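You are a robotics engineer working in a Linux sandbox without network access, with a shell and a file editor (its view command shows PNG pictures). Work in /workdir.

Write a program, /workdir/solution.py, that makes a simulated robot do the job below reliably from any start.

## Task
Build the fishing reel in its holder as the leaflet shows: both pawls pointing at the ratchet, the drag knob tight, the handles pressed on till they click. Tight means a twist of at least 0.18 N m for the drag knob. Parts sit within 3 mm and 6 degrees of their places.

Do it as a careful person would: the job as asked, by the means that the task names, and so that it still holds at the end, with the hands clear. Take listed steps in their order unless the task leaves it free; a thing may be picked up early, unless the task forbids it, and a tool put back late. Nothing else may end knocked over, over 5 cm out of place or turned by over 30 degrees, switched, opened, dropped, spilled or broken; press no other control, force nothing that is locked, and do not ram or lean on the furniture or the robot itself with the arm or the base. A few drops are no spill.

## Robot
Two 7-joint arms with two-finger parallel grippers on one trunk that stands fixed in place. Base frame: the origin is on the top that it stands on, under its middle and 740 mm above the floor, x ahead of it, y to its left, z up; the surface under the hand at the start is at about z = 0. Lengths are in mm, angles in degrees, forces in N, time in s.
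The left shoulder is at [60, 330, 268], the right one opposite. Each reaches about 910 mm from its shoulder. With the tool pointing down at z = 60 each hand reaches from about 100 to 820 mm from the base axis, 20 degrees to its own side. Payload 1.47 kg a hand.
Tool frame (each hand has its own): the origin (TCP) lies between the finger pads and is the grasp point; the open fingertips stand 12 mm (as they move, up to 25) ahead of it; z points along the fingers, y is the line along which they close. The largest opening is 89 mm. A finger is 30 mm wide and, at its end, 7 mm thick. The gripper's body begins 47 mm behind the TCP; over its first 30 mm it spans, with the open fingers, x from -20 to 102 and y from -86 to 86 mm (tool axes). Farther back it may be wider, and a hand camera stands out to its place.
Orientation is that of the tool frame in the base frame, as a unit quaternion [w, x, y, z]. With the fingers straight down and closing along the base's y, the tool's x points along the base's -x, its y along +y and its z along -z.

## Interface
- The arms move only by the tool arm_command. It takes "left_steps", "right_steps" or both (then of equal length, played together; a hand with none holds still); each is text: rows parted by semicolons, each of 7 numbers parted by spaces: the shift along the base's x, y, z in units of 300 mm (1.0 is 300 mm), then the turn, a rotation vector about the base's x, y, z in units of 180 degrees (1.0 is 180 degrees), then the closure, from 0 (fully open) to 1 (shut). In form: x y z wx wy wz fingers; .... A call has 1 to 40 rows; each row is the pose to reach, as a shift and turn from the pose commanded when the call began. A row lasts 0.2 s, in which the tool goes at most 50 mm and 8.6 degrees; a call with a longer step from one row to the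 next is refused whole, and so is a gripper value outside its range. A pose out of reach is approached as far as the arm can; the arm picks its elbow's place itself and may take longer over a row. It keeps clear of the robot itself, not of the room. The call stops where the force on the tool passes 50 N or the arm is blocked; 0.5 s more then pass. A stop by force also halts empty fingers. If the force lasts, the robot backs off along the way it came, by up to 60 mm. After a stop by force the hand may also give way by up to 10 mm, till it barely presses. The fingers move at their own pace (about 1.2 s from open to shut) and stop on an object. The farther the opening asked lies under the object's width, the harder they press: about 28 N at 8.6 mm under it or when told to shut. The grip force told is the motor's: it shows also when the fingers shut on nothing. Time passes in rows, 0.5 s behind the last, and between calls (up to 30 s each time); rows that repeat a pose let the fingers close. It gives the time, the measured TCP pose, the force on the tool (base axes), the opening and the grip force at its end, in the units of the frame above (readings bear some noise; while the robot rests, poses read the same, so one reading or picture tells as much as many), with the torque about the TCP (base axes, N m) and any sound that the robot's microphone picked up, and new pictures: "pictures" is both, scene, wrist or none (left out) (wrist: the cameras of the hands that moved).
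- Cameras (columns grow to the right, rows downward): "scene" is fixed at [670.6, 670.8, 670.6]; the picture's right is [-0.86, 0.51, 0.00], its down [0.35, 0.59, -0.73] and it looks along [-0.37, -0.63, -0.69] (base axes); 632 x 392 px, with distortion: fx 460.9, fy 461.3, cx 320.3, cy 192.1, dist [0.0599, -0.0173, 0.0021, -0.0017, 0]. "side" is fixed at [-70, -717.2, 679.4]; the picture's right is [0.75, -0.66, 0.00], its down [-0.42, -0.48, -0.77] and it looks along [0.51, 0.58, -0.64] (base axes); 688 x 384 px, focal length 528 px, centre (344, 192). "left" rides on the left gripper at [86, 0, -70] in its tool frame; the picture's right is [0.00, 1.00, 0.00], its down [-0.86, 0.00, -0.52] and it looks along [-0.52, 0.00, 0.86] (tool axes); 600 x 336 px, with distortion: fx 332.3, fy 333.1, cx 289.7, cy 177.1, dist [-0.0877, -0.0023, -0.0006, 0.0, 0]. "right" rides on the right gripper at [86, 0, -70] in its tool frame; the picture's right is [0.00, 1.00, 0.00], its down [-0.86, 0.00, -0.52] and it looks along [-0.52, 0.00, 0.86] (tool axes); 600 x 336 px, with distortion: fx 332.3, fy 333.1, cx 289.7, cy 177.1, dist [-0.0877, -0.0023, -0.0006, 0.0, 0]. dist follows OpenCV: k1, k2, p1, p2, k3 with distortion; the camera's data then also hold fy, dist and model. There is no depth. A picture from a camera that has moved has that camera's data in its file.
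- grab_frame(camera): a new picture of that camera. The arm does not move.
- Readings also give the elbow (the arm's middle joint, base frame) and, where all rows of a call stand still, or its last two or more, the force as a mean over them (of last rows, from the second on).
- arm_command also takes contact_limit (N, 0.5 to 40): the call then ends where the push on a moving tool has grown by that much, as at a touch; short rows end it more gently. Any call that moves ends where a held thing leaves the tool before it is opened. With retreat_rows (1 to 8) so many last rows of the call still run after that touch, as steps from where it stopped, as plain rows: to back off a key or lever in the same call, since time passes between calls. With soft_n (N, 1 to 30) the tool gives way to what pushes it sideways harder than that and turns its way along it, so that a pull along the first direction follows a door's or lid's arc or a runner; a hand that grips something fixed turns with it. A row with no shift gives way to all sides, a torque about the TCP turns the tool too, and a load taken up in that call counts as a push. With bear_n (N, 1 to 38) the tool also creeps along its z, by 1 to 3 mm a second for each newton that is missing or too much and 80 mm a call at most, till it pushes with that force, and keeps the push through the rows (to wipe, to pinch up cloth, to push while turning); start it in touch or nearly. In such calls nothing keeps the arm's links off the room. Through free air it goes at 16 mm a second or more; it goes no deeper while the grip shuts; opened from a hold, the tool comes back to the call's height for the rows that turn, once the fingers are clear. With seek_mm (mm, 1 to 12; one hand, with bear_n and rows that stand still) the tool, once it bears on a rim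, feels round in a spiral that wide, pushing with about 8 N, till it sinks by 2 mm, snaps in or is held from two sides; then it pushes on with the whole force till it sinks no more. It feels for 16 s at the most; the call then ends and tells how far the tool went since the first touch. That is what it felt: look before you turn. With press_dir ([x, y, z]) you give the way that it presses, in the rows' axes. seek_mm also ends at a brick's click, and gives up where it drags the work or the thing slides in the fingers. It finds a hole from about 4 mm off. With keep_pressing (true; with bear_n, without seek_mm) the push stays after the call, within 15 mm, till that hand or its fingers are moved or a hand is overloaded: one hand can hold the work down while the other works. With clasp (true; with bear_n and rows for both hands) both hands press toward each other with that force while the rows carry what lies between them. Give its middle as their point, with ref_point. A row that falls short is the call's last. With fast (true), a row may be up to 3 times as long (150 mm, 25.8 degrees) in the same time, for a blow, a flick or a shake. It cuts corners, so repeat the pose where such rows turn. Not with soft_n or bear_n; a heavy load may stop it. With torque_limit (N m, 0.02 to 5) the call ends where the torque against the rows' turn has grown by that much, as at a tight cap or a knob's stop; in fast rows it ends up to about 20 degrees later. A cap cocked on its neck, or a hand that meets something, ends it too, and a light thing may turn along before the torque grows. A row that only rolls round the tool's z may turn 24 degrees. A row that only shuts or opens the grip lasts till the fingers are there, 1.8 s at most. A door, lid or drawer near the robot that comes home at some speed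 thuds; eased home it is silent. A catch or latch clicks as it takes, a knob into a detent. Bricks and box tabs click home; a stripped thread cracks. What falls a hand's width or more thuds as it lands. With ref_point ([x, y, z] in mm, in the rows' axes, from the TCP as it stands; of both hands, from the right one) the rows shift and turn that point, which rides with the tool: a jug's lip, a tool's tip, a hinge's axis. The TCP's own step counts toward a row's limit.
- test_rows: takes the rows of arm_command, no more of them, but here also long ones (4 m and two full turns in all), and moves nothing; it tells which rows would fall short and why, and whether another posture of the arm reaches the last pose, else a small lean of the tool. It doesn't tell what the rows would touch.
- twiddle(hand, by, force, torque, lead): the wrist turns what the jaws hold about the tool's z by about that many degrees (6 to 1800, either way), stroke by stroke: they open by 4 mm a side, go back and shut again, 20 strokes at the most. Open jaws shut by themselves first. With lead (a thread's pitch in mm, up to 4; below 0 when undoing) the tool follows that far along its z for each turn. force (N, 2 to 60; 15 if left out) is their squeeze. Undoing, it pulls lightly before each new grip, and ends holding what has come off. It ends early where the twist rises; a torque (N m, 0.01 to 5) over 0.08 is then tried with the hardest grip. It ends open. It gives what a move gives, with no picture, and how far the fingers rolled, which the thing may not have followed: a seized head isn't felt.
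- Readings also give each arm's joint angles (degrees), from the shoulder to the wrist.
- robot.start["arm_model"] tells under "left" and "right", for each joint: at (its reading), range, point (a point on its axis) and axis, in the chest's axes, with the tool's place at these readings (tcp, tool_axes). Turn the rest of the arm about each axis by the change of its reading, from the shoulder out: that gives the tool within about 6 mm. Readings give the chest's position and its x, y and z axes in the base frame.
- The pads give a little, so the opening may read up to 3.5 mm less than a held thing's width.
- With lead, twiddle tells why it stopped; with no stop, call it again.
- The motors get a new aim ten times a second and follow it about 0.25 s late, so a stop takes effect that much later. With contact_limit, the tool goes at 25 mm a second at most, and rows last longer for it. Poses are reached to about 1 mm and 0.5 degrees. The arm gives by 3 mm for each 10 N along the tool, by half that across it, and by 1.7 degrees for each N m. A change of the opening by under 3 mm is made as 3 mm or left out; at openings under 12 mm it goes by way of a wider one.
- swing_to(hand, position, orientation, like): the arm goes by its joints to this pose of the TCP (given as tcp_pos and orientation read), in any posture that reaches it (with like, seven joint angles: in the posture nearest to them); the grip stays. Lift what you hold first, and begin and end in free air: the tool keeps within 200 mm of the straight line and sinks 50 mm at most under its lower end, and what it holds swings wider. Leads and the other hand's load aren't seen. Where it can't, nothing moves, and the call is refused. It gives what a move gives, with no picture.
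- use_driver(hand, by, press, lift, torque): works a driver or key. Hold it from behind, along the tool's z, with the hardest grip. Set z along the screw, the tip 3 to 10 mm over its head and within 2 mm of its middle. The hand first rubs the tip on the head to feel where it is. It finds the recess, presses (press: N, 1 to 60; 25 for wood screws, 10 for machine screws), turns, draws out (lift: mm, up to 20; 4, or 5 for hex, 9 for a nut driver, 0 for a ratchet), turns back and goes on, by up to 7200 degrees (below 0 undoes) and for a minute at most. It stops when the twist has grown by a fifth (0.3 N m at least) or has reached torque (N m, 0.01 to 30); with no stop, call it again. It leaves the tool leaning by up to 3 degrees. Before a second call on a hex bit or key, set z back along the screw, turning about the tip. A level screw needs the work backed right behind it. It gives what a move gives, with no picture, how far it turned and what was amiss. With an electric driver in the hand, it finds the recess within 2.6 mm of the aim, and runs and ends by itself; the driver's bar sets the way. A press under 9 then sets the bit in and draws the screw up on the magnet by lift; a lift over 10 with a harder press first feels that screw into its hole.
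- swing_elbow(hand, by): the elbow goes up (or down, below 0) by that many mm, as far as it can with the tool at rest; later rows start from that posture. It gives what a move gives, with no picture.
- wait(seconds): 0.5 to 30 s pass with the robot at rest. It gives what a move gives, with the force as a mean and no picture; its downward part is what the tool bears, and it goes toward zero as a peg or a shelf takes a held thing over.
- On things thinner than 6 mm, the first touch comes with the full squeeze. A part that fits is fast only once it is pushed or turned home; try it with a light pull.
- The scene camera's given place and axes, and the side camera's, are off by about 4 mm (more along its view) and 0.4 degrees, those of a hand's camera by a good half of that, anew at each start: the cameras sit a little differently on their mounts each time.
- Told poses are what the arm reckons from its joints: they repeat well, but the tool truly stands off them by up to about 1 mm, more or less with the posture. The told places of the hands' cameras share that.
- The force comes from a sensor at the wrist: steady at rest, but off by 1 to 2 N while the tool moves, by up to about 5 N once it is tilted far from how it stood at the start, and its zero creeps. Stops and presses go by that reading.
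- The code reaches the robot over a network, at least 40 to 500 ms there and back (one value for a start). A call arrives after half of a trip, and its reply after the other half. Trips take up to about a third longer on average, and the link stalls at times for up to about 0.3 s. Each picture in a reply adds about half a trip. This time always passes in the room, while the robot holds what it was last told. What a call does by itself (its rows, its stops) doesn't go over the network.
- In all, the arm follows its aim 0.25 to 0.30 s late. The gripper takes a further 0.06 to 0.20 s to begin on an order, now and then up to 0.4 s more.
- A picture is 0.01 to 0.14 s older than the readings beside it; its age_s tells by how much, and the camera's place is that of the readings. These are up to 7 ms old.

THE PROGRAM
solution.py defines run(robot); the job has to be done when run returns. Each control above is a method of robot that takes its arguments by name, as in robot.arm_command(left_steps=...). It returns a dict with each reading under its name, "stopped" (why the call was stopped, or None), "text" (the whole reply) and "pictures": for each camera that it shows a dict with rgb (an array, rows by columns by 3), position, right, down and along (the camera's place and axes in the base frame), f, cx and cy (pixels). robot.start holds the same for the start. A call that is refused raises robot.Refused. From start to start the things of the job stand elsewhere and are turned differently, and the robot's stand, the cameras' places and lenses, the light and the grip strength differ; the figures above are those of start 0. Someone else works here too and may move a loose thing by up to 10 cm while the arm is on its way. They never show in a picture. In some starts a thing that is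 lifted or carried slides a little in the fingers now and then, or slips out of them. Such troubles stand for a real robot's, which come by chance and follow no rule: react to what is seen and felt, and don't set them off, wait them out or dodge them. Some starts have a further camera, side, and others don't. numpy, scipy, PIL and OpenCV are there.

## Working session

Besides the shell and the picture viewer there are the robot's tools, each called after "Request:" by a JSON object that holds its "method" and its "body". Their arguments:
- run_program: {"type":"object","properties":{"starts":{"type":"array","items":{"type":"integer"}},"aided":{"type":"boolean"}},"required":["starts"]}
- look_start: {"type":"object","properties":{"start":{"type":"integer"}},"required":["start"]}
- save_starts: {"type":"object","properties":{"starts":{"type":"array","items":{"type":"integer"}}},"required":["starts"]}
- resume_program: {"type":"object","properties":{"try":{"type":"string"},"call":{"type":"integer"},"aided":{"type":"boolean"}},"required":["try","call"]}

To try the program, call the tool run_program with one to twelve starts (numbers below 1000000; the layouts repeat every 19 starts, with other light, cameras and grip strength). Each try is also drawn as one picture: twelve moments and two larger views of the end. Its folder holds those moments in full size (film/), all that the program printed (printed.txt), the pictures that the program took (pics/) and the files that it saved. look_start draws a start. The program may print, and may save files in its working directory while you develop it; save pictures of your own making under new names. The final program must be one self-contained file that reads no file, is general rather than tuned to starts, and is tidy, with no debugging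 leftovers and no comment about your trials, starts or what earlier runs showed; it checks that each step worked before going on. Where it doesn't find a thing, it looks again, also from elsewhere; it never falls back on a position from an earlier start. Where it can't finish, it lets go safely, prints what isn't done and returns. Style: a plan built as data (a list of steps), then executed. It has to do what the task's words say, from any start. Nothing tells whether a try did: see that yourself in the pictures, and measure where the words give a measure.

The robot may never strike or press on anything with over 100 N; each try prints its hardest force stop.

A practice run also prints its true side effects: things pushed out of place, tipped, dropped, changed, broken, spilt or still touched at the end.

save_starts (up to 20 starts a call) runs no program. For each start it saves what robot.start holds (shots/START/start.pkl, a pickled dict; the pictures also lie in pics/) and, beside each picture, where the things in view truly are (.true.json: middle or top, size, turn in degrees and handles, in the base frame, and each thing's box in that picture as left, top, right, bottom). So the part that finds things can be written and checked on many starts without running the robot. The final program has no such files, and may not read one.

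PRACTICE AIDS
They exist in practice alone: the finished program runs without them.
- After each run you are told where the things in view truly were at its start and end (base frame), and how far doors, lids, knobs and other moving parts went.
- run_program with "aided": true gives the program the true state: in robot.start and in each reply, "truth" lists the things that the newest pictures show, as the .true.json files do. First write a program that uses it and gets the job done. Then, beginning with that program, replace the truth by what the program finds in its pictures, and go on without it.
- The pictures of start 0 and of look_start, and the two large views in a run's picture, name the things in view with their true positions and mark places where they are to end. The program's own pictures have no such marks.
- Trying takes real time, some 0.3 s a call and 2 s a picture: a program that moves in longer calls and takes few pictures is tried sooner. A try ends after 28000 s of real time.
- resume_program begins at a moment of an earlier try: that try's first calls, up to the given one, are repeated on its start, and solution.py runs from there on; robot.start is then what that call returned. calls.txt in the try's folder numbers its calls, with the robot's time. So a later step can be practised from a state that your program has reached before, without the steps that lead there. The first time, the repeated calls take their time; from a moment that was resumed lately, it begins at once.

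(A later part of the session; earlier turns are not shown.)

```bash
cd /workdir && ls . src dev runs | head -150 && wc -l src/*.py && cat dev/build.sh && cat src/a_base.py src/b_shapes.py
```

```text
.:
__pycache__
dev
pics
runs
shots
solution.py
src
start0

dev:
M.pkl
M2.pkl
a.png
b.png
build.sh
c.png
common.py
e1.py
e2.py
e3.py
e4.py
e5.py
e6.py
geo1.py
geo2.py
geo3.py
geo4.py
geo5.py
geo6.py
geo7.py
geo8.py
lib0.py
lib1.py
mont.py
o.png
sub.py
t1.py
t10.py
t11.py
t12.py
t13.py
t14.py
t15.py
t16.py
t2.py
t3.py
t4.py
t5.py
t6.py
t7.py
t8.py
t9.py
vis0.py
why.sh

runs:
002_start9
003_start0
004_start0
005_start0
006_start4
007_start3
008_start0
009_start0
010_start0
011_start0
011_start1
011_start10
011_start11
011_start14
011_start15
011_start18
011_start2
011_start4
011_start5
011_start8
011_start9
012_start0
012_start19
012_start38
013_start0
013_start1
013_start4
014_start0
014_start1
014_start4
014_start5
015_start4
016_start0
016_start10
016_start13
016_start14
016_start15
016_start4
016_start8
016_start9
017_start0
018_start17

src:
a_base.py
b_shapes.py
c_kin.py
d_vision.py
e_arm.py
f_job.py
g_plan.py
z_dev.py
   85 src/a_base.py
  223 src/b_shapes.py
   99 src/c_kin.py
  246 src/d_vision.py
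  240 src/e_arm.py
  262 src/f_job.py
  263 src/g_plan.py
   40 src/z_dev.py
 1458 total
#!/bin/bash
cd /workdir
if [ "$1" = final ]; then cat src/[a-y]_*.py | grep -v '^ *note(' > solution.py; else cat src/[a-z]_*.py > solution.py; fi
python3 -m py_compile solution.py && wc -l solution.py
"""Builds the fishing reel in its holder, as the leaflet shows.

Units are mm, degrees, N and N m. Poses are 4 x 4 matrices in the base frame.
The job is the list PLAN at the end of this file; run() works through it.
"""
from dataclasses import dataclass

import cv2
import numpy as np
from scipy.ndimage import gaussian_filter1d
from scipy.spatial.transform import Rotation

inv = np.linalg.inv
norm = np.linalg.norm


class Trouble(Exception):
    """Something did not go as it should; the step at hand may be tried again."""


class NoWay(Trouble):
    """An arm cannot get to where it was to go."""


# ---------------------------------------------------------------- poses

def shift(x=0.0, y=0.0, z=0.0):
    T = np.eye(4)
    T[:3, 3] = x, y, z
    return T


def turn(x=0.0, y=0.0, z=0.0):
    """The turn by a rotation vector."""
    T = np.eye(4)
    T[:3, :3] = Rotation.from_rotvec([x, y, z], degrees=True).as_matrix()
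    return T


def flat(x, y, z=0.0, yaw=0.0):
    return shift(x, y, z) @ turn(z=yaw)


def nudge(step):
    """The pose for three shifts followed by a rotation vector."""
    return shift(*step[:3]) @ turn(*step[3:])


def pointing(point, head, lean=0.0):
    """The tool at a point, fingers down, with its camera toward the heading.

    A positive lean tips the wrist over to the camera's side.
    """
    return flat(*point, head) @ turn(y=lean) @ turn(x=180)


def apply(T, points):
    return np.asarray(points, float) @ T[:3, :3].T + T[:3, 3]


def rotvec(T):
    return Rotation.from_matrix(T[..., :3, :3]).as_rotvec(degrees=True)


def yaw_of(T):
    return np.degrees(np.arctan2(T[1, 0], T[0, 0]))


def heading_of(tool):
    return np.degrees(np.arctan2(tool[0, 1], -tool[1, 1]))


def tilt_of(T):
    return np.degrees(np.arccos(np.clip(T[2, 2], -1, 1)))


def wrap(angle, period=360):
    return (angle + period / 2) % period - period / 2


def polar(radius, angle):
    angle = np.radians(angle)
    return np.stack([radius * np.cos(angle), radius * np.sin(angle)], -1)


# ---------------------------------------------------------------- shapes

def circle(x, y, radius, z):
    """Points along a level circle and the tangents there."""
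    count = int(np.clip(4 * radius, 12, 96))
    angles = (np.arange(count) + 0.5) * 360 / count
    return (np.c_[polar(radius, angles) + (x, y), np.full(count, z)],
            np.c_[polar(1, angles + 90), np.zeros(count)])


def segment(start, end):
    """Points along a straight edge and the tangents there."""
    span = np.subtract(end, start)
    count = int(np.clip(norm(span) / 1.5, 1, 24))
    steps = (np.arange(count)[:, None] + 0.5) / count
    return start + steps * span, np.tile(span / norm(span), (count, 1))


def rectangle(x0, x1, y0, y1):
    return [(x0, y0), (x1, y0), (x1, y1), (x0, y1)]


class Turned:
    """A solid of revolution about an upright axis; its profile is (radius, height) from the bottom up."""

    def __init__(self, profile, at=(0, 0), bore=0.0, smooth=()):
        self.radii, self.heights = np.array(profile, float).T
        self.at, self.bore = np.array(at, float), bore
        self.low, self.high = self.heights[0], self.heights[-1]
        self.rings = [circle(*at, *point) for i, point in enumerate(profile) if i not in smooth]
        if bore:
            self.rings += [circle(*at, bore, self.low), circle(*at, bore, self.high)]

    def edges(self, eye):
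        """The rims, and the flanks as they stand out for an eye at that place."""
        edges = list(self.rings)
        away = eye[:2] - self.at
        toward = np.degrees(np.arctan2(away[1], away[0]))
        for r0, r1, z0, z1 in zip(self.radii, self.radii[1:], self.heights, self.heights[1:]):
            if z1 - z0 >= 2:
                cosine = (r0 + (r1 - r0) / (z1 - z0) * (eye[2] - z0)) / max(norm(away), 1e-6)
                if abs(cosine) < 1:
                    for angle in toward + np.array([-1, 1]) * np.degrees(np.arccos(cosine)):
                        edges.append(segment(np.r_[self.at + polar(r0, angle), z0],
                                             np.r_[self.at + polar(r1, angle), z1]))
        return edges

    def holds(self, points):
        """Which points lie inside, by a little."""
        out = np.hypot(points[:, 0] - self.at[0], points[:, 1] - self.at[1])
        z = points[:, 2]
        return ((z > self.low + 0.2) & (z < self.high - 0.2) & (out > (self.bore + 0.25 if self.bore else -1))
                & (out < np.interp(z, self.heights, self.radii) - 0.25))

    def gap(self, points):
        out = norm(points[..., :2] - self.at, axis=-1)
        out = np.maximum(out - self.radii.max(), self.bore - out)
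        return box_gap(out, np.maximum(points[..., 2] - self.high, self.low - points[..., 2]))

    def slabs(self):
        """Clouds of points whose convex hulls make up the solid."""
        rings = [np.c_[self.at + polar(r, np.arange(0, 360, 15)), np.full(24, z)]
                 for r, z in zip(self.radii, self.heights)]
        return [np.vstack(pair) for pair in zip(rings, rings[1:])]


class Prism:
    """An upright prism over any outline."""

    def __init__(self, outline, low, high):
        self.outline, self.low, self.high = np.array(outline, float), low, high
        self.corner = self.outline.min(0)
        self.size = self.outline.max(0) - self.corner
        self.sides = list(zip(self.outline, np.roll(self.outline, -1, 0)))
        self.rims = [segment(np.r_[a, z], np.r_[b, z]) for a, b in self.sides for z in (low, high)]
        plan = np.zeros((np.ceil(self.size * 8).astype(int) + 1)[::-1], np.uint8)
        cv2.fillPoly(plan, [np.round((self.outline - self.corner) * 8).astype(np.int32)], 1)
        self.plan = cv2.erode(plan, np.ones((5, 5)), borderValue=0) > 0

    def edges(self, eye):
        return self.rims

    def holds(self, points):
        cells = (points[:, :2] - self.corner) * 8
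        inside = ((points[:, 2] > self.low + 0.2) & (points[:, 2] < self.high - 0.2)
                  & (cells > 0).all(1) & (cells < self.size * 8).all(1))
        column, row = np.round(cells[inside]).astype(int).T
        inside[inside] = self.plan[row, column]
        return inside

    def gap(self, points):
        out = np.abs(points[..., :2] - self.corner - self.size / 2) - self.size / 2
        return box_gap(box_gap(out[..., 0], out[..., 1]),
                       np.maximum(points[..., 2] - self.high, self.low - points[..., 2]))

    def slabs(self):
        return [np.array([(*point, z) for point in self.outline for z in (self.low, self.high)])]


def box_gap(a, b):
    return np.hypot(np.maximum(a, 0), np.maximum(b, 0)) + np.minimum(np.maximum(a, b), 0)


class Shape:
    """Solids, circles (x, y, radius, z) that are marked on them, and plainer solids to keep clear of."""

    def __init__(self, *solids, marks=(), bulk=()):
        self.solids = solids
        self.bulk = bulk or solids
        self.marks = [circle(*mark) for mark in marks]
        self.slabs = [slab for solid in solids for slab in solid.slabs()]
        self.cloud = np.vstack(self.slabs)
        self.height = self.cloud[:, 2].max()
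        self.radius = norm(self.cloud[:, :2], axis=1).max()
        self.middle = np.array([0, 0, self.height / 2])

    def edges(self, eye):
        edges = self.marks + [edge for solid in self.solids for edge in solid.edges(eye)]
        return np.vstack([edge[0] for edge in edges]), np.vstack([edge[1] for edge in edges])

    def holds(self, points):
        inside = (points[:, 2] < self.height) & (np.abs(points[:, :2]).max(1) < self.radius) & (points[:, 2] > 0)
        near = points[inside]
        inside[inside] = np.any([solid.holds(near) for solid in self.solids], 0)
        return inside

    def gap(self, points):
        return np.min([solid.gap(points) for solid in self.bulk], 0)


def star(radii, lobes):
    return polar(np.tile(radii, lobes), np.linspace(0, 360, lobes * len(radii), endpoint=False))


def arc(inner, outer):
    """The outline of the holder's ring, which is open toward -x."""
    angles = np.linspace(-169, 169, 17)
    return np.vstack([polar(outer, angles), polar(inner, angles[::-1])])


@dataclass(frozen=True, eq=False)
class Kind:
    """A sort of thing: its shape, how it can lie, and how it is gripped when it stands upright."""
    name: str
    shape: Shape
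    period: float = 0                   # it looks the same after this turn; 0 if it is round
    width: float = 0.0                  # between the fingers
    tips: float = 0.0                   # the fingertips' height over its bottom
    heads: range = range(0, 360, 15)    # the hand's headings on it
    round_from: float = 0.0             # the height from which any heading would do
    tilts: tuple = (0,)                 # the tilts at which it comes to rest

    def rests(self, step):
        """Its poses at rest on the table with its middle over the origin: a list of turns for each tilt."""
        for tilt in self.tilts:
            pose = turn(y=tilt) @ shift(*-self.shape.middle)
            pose = shift(z=-apply(pose, self.shape.cloud)[:, 2].min()) @ pose
            period = 360 if tilt % 180 else self.period
            yield [turn(z=yaw) @ pose for yaw in (np.arange(0, period, min(step, period / 2)) if period else [0])]


HOLDER = Kind("holder", Shape(
    Prism(rectangle(-94.35, 79.3, -84.35, 84.35), 0, 15),
    Prism(arc(59.6, 66.8), 16, 24), Prism(arc(56.55, 60.6), 16, 20),
    marks=[(x, y, 4.3, 17.1) for x in (-81.75, 66.7) for y in (-71.75, 71.75)],
    bulk=[Prism(rectangle(-95, 80, -85, 85), 0, 17), Turned([(67, 16), (67, 24)], bore=55.5)]), period=360)
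LEAFLET = Kind("leaflet", Shape(
    *[Prism(rectangle(z / 2 - 96.5, 96.5, -210, 210), z, z + 33) for z in range(0, 264, 33)]), period=360)
BOARD = Kind("peg board", Shape(
    Prism(rectangle(-65, 65, -28, 28), 0, 10),
    *[Turned([(3.5, 10), (3.5, 24)], (x, 0)) for x in (-35, 35)]), period=180)
STRANGER = Kind("thing not yet known", Shape(Turned([(20, 0), (20, 32)])))

FRAME = Kind("frame", Shape(
    Turned([(54.8, 0), (54.8, 15.8)], bore=51.4), Turned([(51.4, 0), (51.4, 4)]),
    Turned([(4.95, 4), (4.95, 62), (4.15, 62.5), (4.15, 71), (3.1, 72.8)], smooth=(2, 3)),
    *[Turned([(2.45, 4), (2.45, 16.2), (1.5, 17.7)], (x, 0), smooth=(1,)) for x in (-32.4, 32.4)],
    Prism(rectangle(-8, 8, -75.3, -55), 4, 14.6), Prism(rectangle(-31.2, 31.2, -79.5, -75.3), 9.2, 27)),
    period=360, width=10, tips=35)
RATCHET = Kind("ratchet", Shape(
    Prism(star([14.2, 16.4], 22), 0, 6.5), Turned([(11, 6.5), (11, 13)], bore=5.3),
    bulk=[Turned([(16, 0), (16, 6.5)]), Turned([(11, 6.5), (11, 13)])]),
    period=360 / 22, width=22, tips=7.5)
PAWL = Kind("pawl", Shape(
    Turned([(7, 0), (7, 12)], bore=2.75), Prism([(5, -4.8), (15, -0.9), (15, 0.9), (5, 4.8)], 0, 6)),
    period=360, width=14, tips=3, heads=range(0, 360, 180), round_from=7)
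CORK = Kind("cork washer", Shape(Turned([(18, 0), (18, 5)], bore=5.4)), width=36, tips=-0.5)
SPOOL = Kind("spool", Shape(
    Turned([(51, 0), (51, 3)]), Turned([(36, 3), (36, 22)]), Turned([(51, 22), (51, 25)]),
    Turned([(12, 25), (12, 35)], bore=5.4),
    *[Turned([(2.9, 25), (2.9, 35), (1.9, 37)], (x, 0), smooth=(1,)) for x in (-40, 40)],
    marks=[(*polar(29, angle), 6.3, 25) for angle in range(30, 360, 60)]),
    period=180, width=24, tips=26.5)
BRASS = Kind("brass washer", Shape(Turned([(13, 0), (13, 4)], bore=5.4)), width=26, tips=-1)
KNOB = Kind("drag knob", Shape(
    Turned([(11, 0), (11, 4)], bore=4.2), Prism(star([13.4, 15.3, 16.1, 15.3], 8), 4, 16), marks=[(0, 0, 4.2, 16)]),
    period=45, width=31, tips=5, heads=range(0, 360, 45))
HANDLE = Kind("handle", Shape(
    Turned([(7.4, 0), (7.5, 14), (8.5, 22), (6, 26)], smooth=(1,)), marks=[(0, 0, 3, 0)]),
    width=17, tips=10, tilts=(0, 88))

SMALL = (RATCHET, PAWL, CORK, BRASS, KNOB, HANDLE)
PEGS = [shift(x, 0, 20) for x in (-35, 35)]


@dataclass(eq=False)
class Thing:
    """One thing of a kind, at a pose."""
    kind: Kind
    pose: np.ndarray

    @property
    def shape(self):
        return self.kind.shape

    @property
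    def middle(self):
        return apply(self.pose, self.shape.middle)

    def gap(self, points):
        return self.shape.gap(apply(inv(self.pose), points))
```

```bash
cd /workdir && cat src/c_kin.py src/d_vision.py
```

```text
# ---------------------------------------------------------------- the robot's body

FULL_WIDTH = 88.9
WRIST = np.array([0, 0, -247])


def fingertip(width):
    """How far the fingertips stand ahead of the TCP at an opening."""
    return np.sqrt(55 ** 2 - (width / 2 - 9) ** 2) - 29.7


def hand_balls(width):
    """Balls (x, y, z, radius in the tool frame) that cover a hand."""
    tip, half = fingertip(width), width / 2
    balls = [(-45, 0, -90, 18), (-45, 0, -112, 18), (94, 0, -83, 24), (62, 0, -112, 18)]
    for side in (-1, 1):
        balls += [(x, side * (half + 4), tip - up, 4) for x in (-11.5, -4, 4, 11.5) for up in (4, 11)]
        balls += [(x, side * (half + 7), tip - up, 7.5) for x in (-8, 8) for up in (22, 35, 48)]
        balls += [(0, side * (half + 16), -38, 13), (0, side * (half + 28), -58, 16),
                  (0, side * 14, -85, 38), (0, side * 10, -115, 38)]
    return np.array(balls, float)


class Chain:
    """The kinematics of one arm. All methods take stacks of postures."""

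    def __init__(self, model, chest):
        self.at = np.array(model["at"], float)
        self.low, self.high = np.array(model["range"], float).T
        self.points = apply(chest, model["point"])
        self.axes = np.array(model["axis"]) @ chest[:3, :3].T
        self.axes /= norm(self.axes, axis=1, keepdims=True)
        self.twists = np.zeros((7, 4, 4))
        self.twists[:, :3, :3] = np.cross(np.eye(3), self.axes[:, None])
        self.twists[:, :3, 3] = np.cross(self.points, self.axes)
        self.tool = chest @ shift(*model["tcp"])
        self.tool[:3, :3] = chest[:3, :3] @ np.transpose(model["tool_axes"])
        self.shoulder = self.points[0]
        self.sense = np.sign(self.axes[0, 2])

    def azimuth(self, point):
        return np.degrees(np.arctan2(point[1] - self.shoulder[1], point[0] - self.shoulder[0]))

    def forward(self, joints):
        """The tool's poses, and a point and the axis of each joint."""
        angles = np.radians(joints - self.at)[..., None, None]
        links = np.eye(4) + np.sin(angles) * self.twists + (1 - np.cos(angles)) * (self.twists @ self.twists)
        for i in range(1, 7):
            links[:, i] = links[:, i - 1] @ links[:, i]
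        turns = links[..., :3, :3]
        points = (turns @ self.points[..., None])[..., 0] + links[..., :3, 3]
        return links[:, 6] @ self.tool, points, (turns @ self.axes[..., None])[..., 0]

    def solve(self, goals, seeds, margin=4):
        """Postures near the seeds that reach the goals, and which of them do."""
        joints = np.clip(seeds, self.low + margin, self.high - margin)
        for left in range(24, 0, -1):
            tools, points, axes = self.forward(joints)
            askew = np.degrees(np.cross(tools[:, :3, :3], goals[:, :3, :3], axis=1).sum(2)) / 2
            error = np.c_[goals[:, :3, 3] - tools[:, :3, 3], 3 * askew]
            J = np.concatenate([np.radians(np.cross(axes, tools[:, None, :3, 3] - points)), 3 * axes], 2)
            pull = 0.3 * (seeds - joints) * (left > 8)
            free = np.ones_like(joints)
            for _ in range(2):
                K = J * free[..., None]
                rest = error - np.einsum("nij,ni->nj", K, pull)
                gain = np.linalg.solve(K.transpose(0, 2, 1) @ K + 0.05 * np.eye(6), rest[..., None])
                step = free * pull + (K @ gain)[..., 0]
                free = 1.0 - (((joints <= self.low + margin) & (step < 0))
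                              | ((joints >= self.high - margin) & (step > 0)))
            step *= 25 / np.maximum(np.abs(step).max(1, keepdims=True), 25)
            joints = np.clip(joints + step, self.low + margin, self.high - margin)
        return joints, norm((goals - tools)[:, :3] * (100, 100, 100, 1), axis=(1, 2)) < 1.5

    def plain(self, goal):
        """A seed for a goal, with the whole arm in one upright plane."""
        azimuth = self.azimuth(apply(goal, WRIST))
        return np.array([self.sense * azimuth, 0, 0, 130, 0, 50, -self.sense * wrap(heading_of(goal) - azimuth)])

    def balls(self, joints, width, load=()):
        """Balls that cover the upper arm, forearm, wrist, hand and its load: centres and radii."""
        tools, points, axes = self.forward(joints)
        elbow, wrist = points[:, 3], points[:, 4]
        forearm = wrist + axes[:, 4] * np.sum((elbow - wrist) * axes[:, 4], 1, keepdims=True)
        neck = tools[:, :3, 3] + tools[:, :3, :3] @ WRIST
        centres = [points[:, 0] + t * (elbow - points[:, 0]) for t in np.linspace(0.2, 1, 5)]
        centres += [forearm + t * (wrist - forearm) for t in np.linspace(0, 1, 7)]
        centres += [neck + d * tools[:, :3, 2] for d in (0, 40, 80)]
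        hand = np.vstack([hand_balls(width), np.reshape(load, (-1, 4))])
        in_room = hand[:, :3] @ tools[:, :3, :3].transpose(0, 2, 1) + tools[:, None, :3, 3]
        return np.concatenate([np.stack(centres, 1), in_room], 1), np.r_[[56] * 5, [48] * 7, [44] * 3, hand[:, 3]]


def oddness(joints):
    """How far postures are from the plain one, and how near to the wrist's end stop."""
    return (np.abs(joints[..., 2]) + np.abs(joints[..., 4])
            + 2 * np.maximum(np.abs(joints[..., 6]) - 120, 0) + 2 * np.maximum(joints[..., 3] - 168, 0))


# ---------------------------------------------------------------- pictures

SIGHT_LINE = np.r_[np.arange(0.8, 20, 0.8), np.arange(20, 130, 2.0)]


class Image:
    """What views and charts share: free marks the pixels that count, foreign those that are not table."""

    def paint(self, layer, cloud, value):
        cv2.fillConvexPoly(layer, cv2.convexHull((self.project(cloud) * 16).astype(np.int32)), value, shift=4)

    def hide(self, cloud):
        """Leaves out what lies behind the convex hull of some points."""
        self.paint(self.free, cloud, 0)

    def silhouette(self, thing, grown=0):
        layer = np.zeros_like(self.free)
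        for slab in thing.shape.slabs:
            self.paint(layer, apply(thing.pose, slab), 1)
        return cv2.dilate(layer, disc(grown))

    def leave_out(self, things, grown=2):
        for thing in things:
            self.free[self.silhouette(thing, grown) > 0] = 0

    def match(self, thing, reach):
        """Slides a thing by up to reach pixels to where its silhouette stands out best; returns how well, up to 1."""
        inside = self.silhouette(thing)
        around = cv2.dilate(inside, disc(4)) - inside
        if not inside.any():
            return 0.0
        x, y, w, h = cv2.boundingRect(around)
        stencil = (inside / inside.sum() - around / around.sum())[y:y + h, x:x + w].astype(np.float32)
        evidence = np.pad((self.foreign - 0.5) * self.free, reach)[y:y + h + 2 * reach, x:x + w + 2 * reach]
        _, score, _, best = cv2.minMaxLoc(cv2.matchTemplate(evidence.astype(np.float32), stencil, cv2.TM_CCORR))
        middle = thing.middle
        thing.pose = shift(*self.on_level(self.project(middle) + best - reach, middle[2]) - middle) @ thing.pose
        return score

    def search(self, kind, poses, reach):
        """A thing of the kind, slid from one of the poses to where it matches best, and how well it does."""
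        tries = [Thing(kind, pose) for pose in poses]
        scores = [self.match(thing, reach) for thing in tries]
        return tries[np.argmax(scores)], max(scores)


def disc(radius):
    return cv2.getStructuringElement(cv2.MORPH_ELLIPSE, (2 * radius + 1, 2 * radius + 1))


class View(Image):
    """A picture from a hand's camera, with the camera's place and lens."""

    def __init__(self, picture, tool, width, mount):
        self.image = picture["rgb"].astype(np.float32)
        self.tool = tool
        self.told = shift(*picture["position"])
        self.told[:3, :3] = Rotation.from_matrix(np.c_[picture["right"], picture["down"], picture["along"]]).as_matrix()
        self.pose = self.told @ mount
        self.focal = np.array([picture["f"], picture.get("fy", picture["f"])])
        self.centre = np.array([picture["cx"], picture["cy"]])
        self.dist = np.array(picture.get("dist", np.zeros(5)), float)
        self.free = np.pad(np.ones(np.subtract(self.image.shape[:2], 6), np.uint8), 3)
        for cloud in finger_clouds(width):
            self.hide(apply(tool, cloud))
        self.foreign = self.unlike_table()

    @property
    def eye(self):
        return self.pose[:3, 3]

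    def project(self, points):
        local = (points - self.eye) @ self.pose[:3, :3]
        x, y = np.moveaxis(local[..., :2] / np.maximum(local[..., 2:], 1.0), -1, 0)
        k1, k2, p1, p2, k3 = self.dist
        r2 = np.minimum(x * x + y * y, 2.0)
        gain = 1 + r2 * (k1 + r2 * (k2 + r2 * k3))
        bent = [x * gain + 2 * p1 * x * y + p2 * (r2 + 2 * x * x), y * gain + 2 * p2 * x * y + p1 * (r2 + 2 * y * y)]
        return np.stack(bent, -1) * self.focal + self.centre

    def paint(self, layer, cloud, value):
        """Paints the part of a cloud's hull that lies in front of the camera."""
        depth = (cloud - self.eye) @ self.pose[:3, 2] - 20
        front = depth > 0
        share = depth[front, None, None] / (depth[front, None, None] - depth[~front, None])
        cuts = cloud[front, None] + share * (cloud[~front] - cloud[front, None])
        if front.any():
            super().paint(layer, np.vstack([cloud[front], cuts.reshape(-1, 3)]), value)

    def on_level(self, pixel, z):
        """The point at height z that shows at a pixel."""
        lens = np.array([[self.focal[0], 0, self.centre[0]], [0, self.focal[1], self.centre[1]], [0, 0, 1]])
        ray = self.pose[:3, :3] @ np.r_[cv2.undistortPoints(np.array([[pixel]], float), lens, self.dist).ravel(), 1]
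        return self.eye + ray * (z - self.eye[2]) / ray[2]

    def sample(self, layer, pixels):
        """A layer's values at a two-dimensional array of pixels; zero outside the picture."""
        return cv2.remap(layer, pixels.astype(np.float32), None, cv2.INTER_LINEAR)

    def unlike_table(self):
        """0 where the table shows and 1 elsewhere: in any light, only the table has R B well over G G."""
        red, green, blue = np.moveaxis(np.log(cv2.GaussianBlur(self.image, (0, 0), 0.7) + 6), -1, 0)
        tint = red + blue - 2 * green
        usual = max(np.percentile(tint[self.free > 0], 80), 0.25)
        nearby = cv2.morphologyEx(cv2.GaussianBlur(tint, (0, 0), 3), cv2.MORPH_CLOSE, np.ones((71, 71)))
        return np.clip((0.8 - tint / np.clip(nearby, 0.45 * usual, usual)) / 0.55, 0, 1)

    def edges(self, thing, solids):
        """The points on a thing's edges that no solids hide from this view, and their tangents, in its frame."""
        points, tangents = thing.shape.edges(apply(inv(thing.pose), self.eye))
        in_room = apply(thing.pose, points)
        seen = self.sample(self.free, self.project(in_room)[None])[0] > 0
        rays = self.eye - in_room[seen]
        rays /= norm(rays, axis=1, keepdims=True)
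        march = (in_room[seen, None] + rays[:, None] * SIGHT_LINE[:, None]).reshape(-1, 3)
        hidden = np.any([other.shape.holds(apply(inv(other.pose), march)) for other in solids], 0)
        seen[seen] = ~hidden.reshape(-1, len(SIGHT_LINE)).any(1)
        return points[seen], tangents[seen]

    def across(self, points, tangents):
        """The pixels of edge points, with the directions along and across the edge."""
        pixels = self.project(points)
        along = self.project(points + 0.1 * tangents) - pixels
        along /= norm(along, axis=1, keepdims=True) + 1e-9
        return pixels, along, along[:, ::-1] * (-1, 1)

    def snap(self, points, tangents, reach):
        """The picture's nearest edge within reach of each point: pixel, normal and strength from 0 to 1."""
        pixels, along, normal = self.across(points, tangents)
        steps = np.arange(-reach - 2, reach + 2.01, 0.5)
        line = pixels[:, None] + steps[:, None] * normal[:, None]
        profile = np.mean([self.sample(self.image, line + k * along[:, None]) for k in (-1, 0, 1)], 0)
        slope = 2 * norm(gaussian_filter1d(profile, 1.3, axis=1, order=1, mode="nearest"), axis=2)
        peak = (slope >= np.roll(slope, 1, 1)) & (slope > np.roll(slope, -1, 1)) & (np.abs(steps) <= reach)
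        best = np.argmax(np.sqrt(slope * peak) * np.exp(-0.5 * (steps / (0.6 * reach)) ** 2), 1)
        best, rows = np.clip(best, 1, len(steps) - 2), np.arange(len(points))
        before, top, after = (slope[rows, best + k] for k in (-1, 0, 1))
        offset = steps[best] + 0.5 * np.clip(0.5 * (before - after) / np.minimum(before - 2 * top + after, -1e-6), -1, 1)
        contrast = top * peak[rows, best] / (profile.mean((1, 2)) + 30)
        return pixels + offset[:, None] * normal, normal, np.clip((contrast - 0.025) / 0.09, 0, 1)


class Chart(Image):
    """The table from straight above, put together from views: a cell is foreign if none shows table there."""

    CELL = 2.5
    CORNER = np.array([-100.0, -640.0])

    def __init__(self, views):
        cells = np.stack(np.meshgrid(np.arange(360), np.arange(512)), -1)
        points = np.dstack([self.CORNER + self.CELL * cells, np.full(cells.shape[:2], 3.0)])
        self.foreign = np.ones(cells.shape[:2], np.float32)
        self.free = np.zeros(cells.shape[:2], np.uint8)
        for view in views:
            pixels = view.project(points)
            seen = view.sample(view.free * 255, pixels) == 255
            shown = view.sample(cv2.dilate(view.foreign, disc(1)), pixels)
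            self.foreign[seen] = np.minimum(self.foreign, shown)[seen]
            self.free[seen] = 1
        plain = cv2.morphologyEx(self.free * (self.foreign < 0.2), cv2.MORPH_OPEN, disc(4))
        _, labels, stats, _ = cv2.connectedComponentsWithStats(plain, connectivity=4)
        self.bare = (labels == 1 + stats[1:, cv2.CC_STAT_AREA].argmax()).astype(np.uint8)
        self.table = cv2.convexHull(cv2.findNonZero(self.bare))
        self.far_edge = self.on_level(self.table[:, 0].max(0), 0)[0]

    def project(self, points):
        return (points[..., :2] - self.CORNER) / self.CELL

    def on_level(self, cell, z):
        return np.r_[self.CORNER + self.CELL * np.asarray(cell), z]

    def specks(self):
        """The middles of patches on the table that are as small as a small part."""
        _, _, stats, middles = cv2.connectedComponentsWithStats(self.free * (self.foreign > 0.5))
        return [self.on_level(middle, 0) for (*_, w, h, area), middle in zip(stats[1:], middles[1:])
                if area * self.CELL ** 2 > 70 and max(w, h) * self.CELL < 80
                and cv2.pointPolygonTest(self.table, tuple(middle), True) > 2]


def finger_clouds(width):
    """Corners of boxes round the fingers and their links, in the tool frame."""
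    tip, half = fingertip(width), width / 2
    boxes = [(16, -0.5, 8.5, tip + 0.3, tip - 60), (12, 0, 15, tip - 13, tip - 60), (16, 0, 25, tip - 44, tip - 70)]
    return [np.array([(x, side * (half + y), z) for x in (-reach, reach) for y in ys for z in (z0, z1)])
            for side in (-1, 1) for reach, *ys, z0, z1 in boxes]


def fit(views, group, leeway, fixed=(), axes=np.eye(4), reaches=(5, 3, 2, 1.5, 1.5), mount=False):
    """Moves a group of things as one till their edges lie on those in the pictures; returns the share that does.

    leeway is the spread of three shifts and three turns along the axes, about the first thing's middle.
    Fixed things only hide others. With mount, the camera's seat on the hand is fitted too.
    """
    starts, eyes = [thing.pose for thing in group], [view.pose for view in views]
    pivot = shift(*group[0].middle - axes[:3, 3]) @ axes
    leeway = np.r_[leeway, np.repeat([3, 0.3], 3) * mount]
    active = np.flatnonzero(leeway)
    state = np.zeros(12)

    def misses(values):
        for thing, start in zip(group, starts):
            thing.pose = pivot @ nudge(values[:6]) @ inv(pivot) @ start
        for view, eye in zip(views, eyes):
            view.pose = eye @ nudge(values[6:])
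        return np.concatenate([np.sum((view.project(apply(thing.pose, points)) - pixels) * normals, 1)
                               for view, thing, points, pixels, normals, _ in matches])

    for reach in reaches:
        matches = []
        for view in views:
            for thing in group:
                points, tangents = view.edges(thing, {*group, *fixed})
                if len(points):
                    found = view.snap(apply(thing.pose, points), tangents @ thing.pose[:3, :3].T, reach)
                    matches.append((view, thing, points, *found))
        if not matches:
            return 0.0
        strength = np.concatenate([match[5] for match in matches])
        miss = misses(state)
        J = np.array([(misses(state + 0.01 * np.eye(12)[i]) - miss) / 0.01 for i in active]).T
        prior, step = leeway[active] ** -2.0, np.zeros(len(active))
        for _ in range(8):
            weight = strength / (1 + ((miss + J @ step) / (0.25 * reach)) ** 2)
            step = np.linalg.solve(J.T @ (J * weight[:, None]) + np.diag(prior),
                                   -J.T @ (weight * miss) - prior * state[active])
        state[active] += step
        met = strength * np.exp(-0.5 * (misses(state) / 0.7) ** 2)
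    return met.sum() / max(len(met), 20)


def settle(view, thing, fixed=(), reaches=(5, 3, 2, 1.5, 1.5)):
    """Fits a thing that rests on something level."""
    turns = thing.kind.period or 20 < tilt_of(thing.pose) < 160
    return fit([view], [thing], (3, 3, 0, 0, 0, 10 if turns else 0), fixed, reaches=reaches)


def recognise(view, point, kinds):
    """The thing of one of the kinds that lies on the table near a point, or None."""
    tries = [Thing(kind, shift(*point[:2]) @ rest) for kind in kinds for rests in kind.rests(15) for rest in rests]
    covers = np.array([view.match(thing, 24) for thing in tries])
    tries = [thing for thing, cover in zip(tries, covers) if cover > max(covers.max() - 0.15, 0.35)]
    scores = [settle(view, thing) * view.match(thing, 0) for thing in tries]
    note("recognise", point, ranking(tries, scores), covers.max())
    return tries[np.argmax(scores)] if tries and max(scores) > 0.3 else None
```

```bash
cd /workdir && cat src/e_arm.py
```

```text
# ---------------------------------------------------------------- the room and the arms

CARRY = 110     # height at which fingertips and loads pass over all that lies on the table
CAMERA = np.array([86.0, 0.0, -70.0])
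SIGHT = np.array([-0.517, 0.0, 0.856])
TRUNK = Kind("trunk", Shape(Turned([(62, 0), (62, 120)]), Turned([(45, 120), (45, 600)], (-15, 0))))
COLUMN = Kind("arm's column", Shape(Turned([(68, 0), (68, 15)]), Turned([(56, 15), (56, 330)])))
WALL = Kind("wall", Shape(Prism(rectangle(0, 20, -800, 800), 0, 900)))


class Room:
    """What is known to stand about. Things on the table are glimpsed at first, and loose once seen from close by."""

    def __init__(self):
        self.body = [Thing(TRUNK, np.eye(4))]
        self.furniture = []
        self.glimpsed = []
        self.loose = []
        self.reel = []
        self.chart = None

    @property
    def things(self):
        return self.body + self.furniture + self.glimpsed + self.loose + self.reel

    def gap(self, centres, radii, skip=()):
        """The least gap between each set of balls and the things."""
        gaps = [thing.gap(centres) - radii for thing in self.things if thing not in skip]
        return np.min(gaps + [np.where(radii > 10, centres[..., 2] - radii, np.inf)], (0, 2))

    def free_spots(self, near, skip):
        """Places on the table with bare top all round, nearest first and well apart."""
        bare = cv2.distanceTransform(self.chart.bare, cv2.DIST_L2, 5)
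        spots = np.array([(x, y, 0.0) for x in range(200, 560, 20) for y in range(-440, 441, 20)])
        column, row = self.chart.project(spots).astype(int).T
        room = np.minimum(bare[row, column] * self.chart.CELL, self.gap(spots[:, None], np.zeros(1), [skip]))
        chosen = []
        for spot in sorted(spots[room > skip.shape.radius + 35], key=lambda spot: norm(spot - near)):
            if all(norm(spot - other) > 70 for other in chosen):
                chosen.append(spot)
        return chosen[:6]


class Arm:
    """One arm with its gripper and camera."""

    def __init__(self, robot, side, readings, room):
        self.robot, self.side, self.readings, self.room = robot, side, readings, room
        chest = shift(*readings["chest position"])
        chest[:3, :3] = np.transpose(readings["chest axes"])
        self.chain = Chain(readings["arm_model"][side], chest)
        self.outward = np.sign(self.chain.shoulder[1])
        self.column = Thing(COLUMN, shift(*self.chain.shoulder[:2]))
        self.home = pointing((150, 570 * self.outward, 330), 0)
        self.parked = self.chain.solve(self.home[None], self.chain.plain(self.home)[None])[0][0]
        self.other = None
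        self.aim = self.tool
        self.opening = FULL_WIDTH
        self.mount = np.eye(4)
        self.load = None
        self.in_hand = None
        self.refused = []
        self.snapped = False
        room.body.append(self.column)

    def read(self, name):
        return np.array(self.readings[f"{self.side}_{name}"], float)

    @property
    def tool(self):
        T = shift(*self.read("tcp_pos"))
        T[:3, :3] = Rotation.from_quat(np.roll(self.read("orientation"), -1)).as_matrix()
        return T

    def look(self):
        picture = self.robot.grab_frame(camera=self.side)["pictures"][self.side]
        return View(picture, self.tool, float(self.read("width")), self.mount)

    def take_reply(self, reply):
        """Notes the readings and returns why the call was stopped, if it was."""
        self.readings.update(reply)
        self.snapped |= "snap" in reply.get("heard", "")
        if reply["stopped"]:
            self.aim = self.tool
        if self.load:
            self.load.pose = self.tool @ self.in_hand
            if self.read("width") < self.load.kind.width - 5:
                lost, self.load = self.load, None
                raise Trouble(f"the {lost.kind.name} slipped out of the fingers")
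        return reply["stopped"]

    def rows(self, way, spin, count, **options):
        """Shifts and turns the tool evenly, in so many rows; returns why it was stopped, if it was."""
        calls = int(np.ceil(count / 40))
        count = int(np.ceil(count / calls))
        step = np.r_[way, spin] / calls
        text = "; ".join(" ".join(f"{value:.6f}" for value in (*step * (i + 1) / count / np.repeat([300, 180], 3),
                                                                 1 - self.opening / FULL_WIDTH)) for i in range(count))
        for _ in range(calls):
            reply = self.robot.arm_command(**{f"{self.side}_steps": text}, **options)
            self.aim = shift(*self.aim[:3, 3] + step[:3]) @ turn(*step[3:]) @ shift(*-self.aim[:3, 3]) @ self.aim
            if self.take_reply(reply):
                return reply["stopped"]
        return None

    def slide(self, pose, pace=15, **options):
        """Goes straight to a pose close by, at most pace mm a row; returns why it was stopped, if it was."""
        way, spin = pose[:3, 3] - self.aim[:3, 3], rotvec(pose @ inv(self.aim))
        return self.rows(way, spin, np.ceil(max(norm(way) / pace, norm(spin) / 6, 1)), **options)

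    def grip(self, opening):
        self.opening = min(opening, FULL_WIDTH)
        self.rows(np.zeros(3), np.zeros(3), 1)

    def headroom(self, tool):
        """How far the tool has to rise from a pose till fingertips and load are at carrying height."""
        points = [(x, 0, 25) for x in (-15, 15)]
        if self.load:
            points = np.vstack([points, apply(self.in_hand, self.load.shape.cloud)])
        return max(CARRY - apply(tool, points)[:, 2].min(), 0)

    def rise(self):
        self.glide(shift(z=self.headroom(self.aim)) @ self.aim)

    def gap(self, joints, width, load=(), skip=()):
        """The least gap between the arm and the room or the other arm, for each posture."""
        centres, radii = self.chain.balls(joints, width, load)
        others, sizes = self.other.chain.balls(self.other.parked[None], FULL_WIDTH)
        between = norm(centres[:, :, None] - others[:, :15], axis=3) - radii[:, None] - sizes[:15]
        return np.min([self.room.gap(centres[:, 5:], radii[5:], skip), between.min((1, 2)),
                       self.room.gap(centres[:, :5], radii[:5], [self.column])], 0)

    def postures(self, tools, width, skip=()):
        """For each tool pose, the posture at carrying height over it, and a cost: inf if the way down is not clear."""
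        goals = np.array(tools)
        joints = np.array([self.chain.plain(tool) for tool in tools])
        rises = np.array([self.headroom(tool) for tool in tools])
        gaps = np.full(len(tools), 100.0)
        for _ in range(3):
            alive = np.flatnonzero(gaps > 0)
            if len(alive):
                joints[alive], reached = self.chain.solve(goals[alive], joints[alive])
                gaps[alive] = np.minimum(gaps[alive], np.where(reached, self.gap(joints[alive], width, skip=skip), -1))
                goals[:, 2, 3] += rises / 2
        costs = oddness(joints)
        costs = np.where((gaps > 0) & (costs < 170), costs + 1500 / (np.abs(gaps) + 10), np.inf)
        for posture in self.refused:
            costs += 300 * (np.abs(joints - posture).max(1) < 35)
        return joints, costs

    def drawn_in(self, joints):
        """A high posture near the shoulder, turned as the given one is."""
        azimuth = self.chain.azimuth(self.chain.forward(joints[None])[0][0, :3, 3])
        return np.r_[self.chain.sense * azimuth, -25, 0, 125, 0, 80, joints[6]]

    def route(self, goal):
        """Postures on a clear way to the goal."""
        start = self.read("joint angles")
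        load = np.zeros((0, 4))
        if self.load:
            load = np.insert(apply(self.in_hand, self.load.shape.cloud[::4]), 3, 4, axis=1)
        ends = self.gap(np.array([start, goal]), self.opening, load)
        near, far = self.drawn_in(start), self.drawn_in(goal)
        for stops in ([goal], [near, goal], [far, goal], [near, far, goal]):
            path = np.vstack([np.linspace(a, b, 30) for a, b in zip([start] + stops, stops)])
            if self.gap(path, self.opening, load).min() > min(ends.min() - 2, 12):
                return stops
        note("no way", self.side, start, goal, ends)
        raise NoWay("there is no clear way for the arm")

    def swing(self, joints, pose=None, splits=2):
        """Goes by the joints to a posture, in two halves if the robot finds no way."""
        pose = self.chain.forward(joints[None])[0][0] if pose is None else pose
        quaternion = np.roll(Rotation.from_matrix(pose[:3, :3]).as_quat(), 1)
        try:
            reply = self.robot.swing_to(hand=self.side, position=pose[:3, 3].tolist(),
                                        orientation=quaternion.tolist(), like=joints.tolist())
        except self.robot.Refused as refusal:
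            note("refused", self.side, self.read("joint angles"), joints, refusal)
            if not splits:
                raise NoWay(f"the arm cannot go there: {refusal}") from refusal
            self.swing((self.read("joint angles") + joints) / 2, None, splits - 1)
            self.swing(joints, pose, splits - 1)
            return
        self.aim = pose.copy()
        if self.take_reply(reply):
            raise Trouble(f"the arm was stopped on its way: {reply['stopped']}")

    def stand_off(self, tool, joints):
        """The pose or the nearest one ahead of it that is far enough from the robot's body for a swing, and its posture."""
        tools = np.array([shift(x) @ tool for x in range(0, 300, 20)])
        postures, reached = self.chain.solve(tools, np.tile(joints, (len(tools), 1)))
        centres, radii = self.chain.balls(postures, self.opening)
        gaps = np.min([thing.gap(centres[:, 12:]) - radii[12:] for thing in self.room.body], (0, 2))
        first = np.argmax(reached & (gaps > 70))
        return tools[first], postures[first]

    def glide(self, pose):
        """Goes straight to a pose through free air."""
        if norm(pose[:3, 3] - self.aim[:3, 3]) > 3:
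            if self.slide(pose) or norm(pose[:3, 3] - self.tool[:3, 3]) > 6:
                self.aim = self.tool
                raise NoWay("the hand was held back")

    def go(self, tool, joints=None):
        """Goes to a tool pose, or to carrying height over it, with the other arm out of the way."""
        if tool is not self.home:
            self.other.park()
        pose = shift(z=self.headroom(tool)) @ tool
        if joints is None:
            (joints,), (cost,) = self.postures([pose], self.opening)
            if cost == np.inf:
                raise NoWay("a pose is out of the arm's reach")
        self.rise()
        self.glide(self.stand_off(self.aim, self.read("joint angles"))[0])
        try:
            ahead, posture = self.stand_off(pose, joints)
            for stop in self.route(posture)[:-1]:
                self.swing(stop)
            self.swing(posture, ahead)
            self.glide(pose)
        except NoWay:
            self.refused.append(joints)
            raise

    @property
    def idle(self):
        return norm(self.aim[:3, 3] - self.home[:3, 3]) < 20

    def park(self):
        if not self.idle:
            self.go(self.home, self.parked)


def eyeing(point, distance, head, lean):
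    """The tool's pose from which its camera has a point at that distance, a little above the picture's middle."""
    tool = pointing((0, 0, 0), head, lean)
    return shift(*point - apply(tool, CAMERA + distance * (SIGHT + (0.1, 0, 0.06)))) @ tool
```

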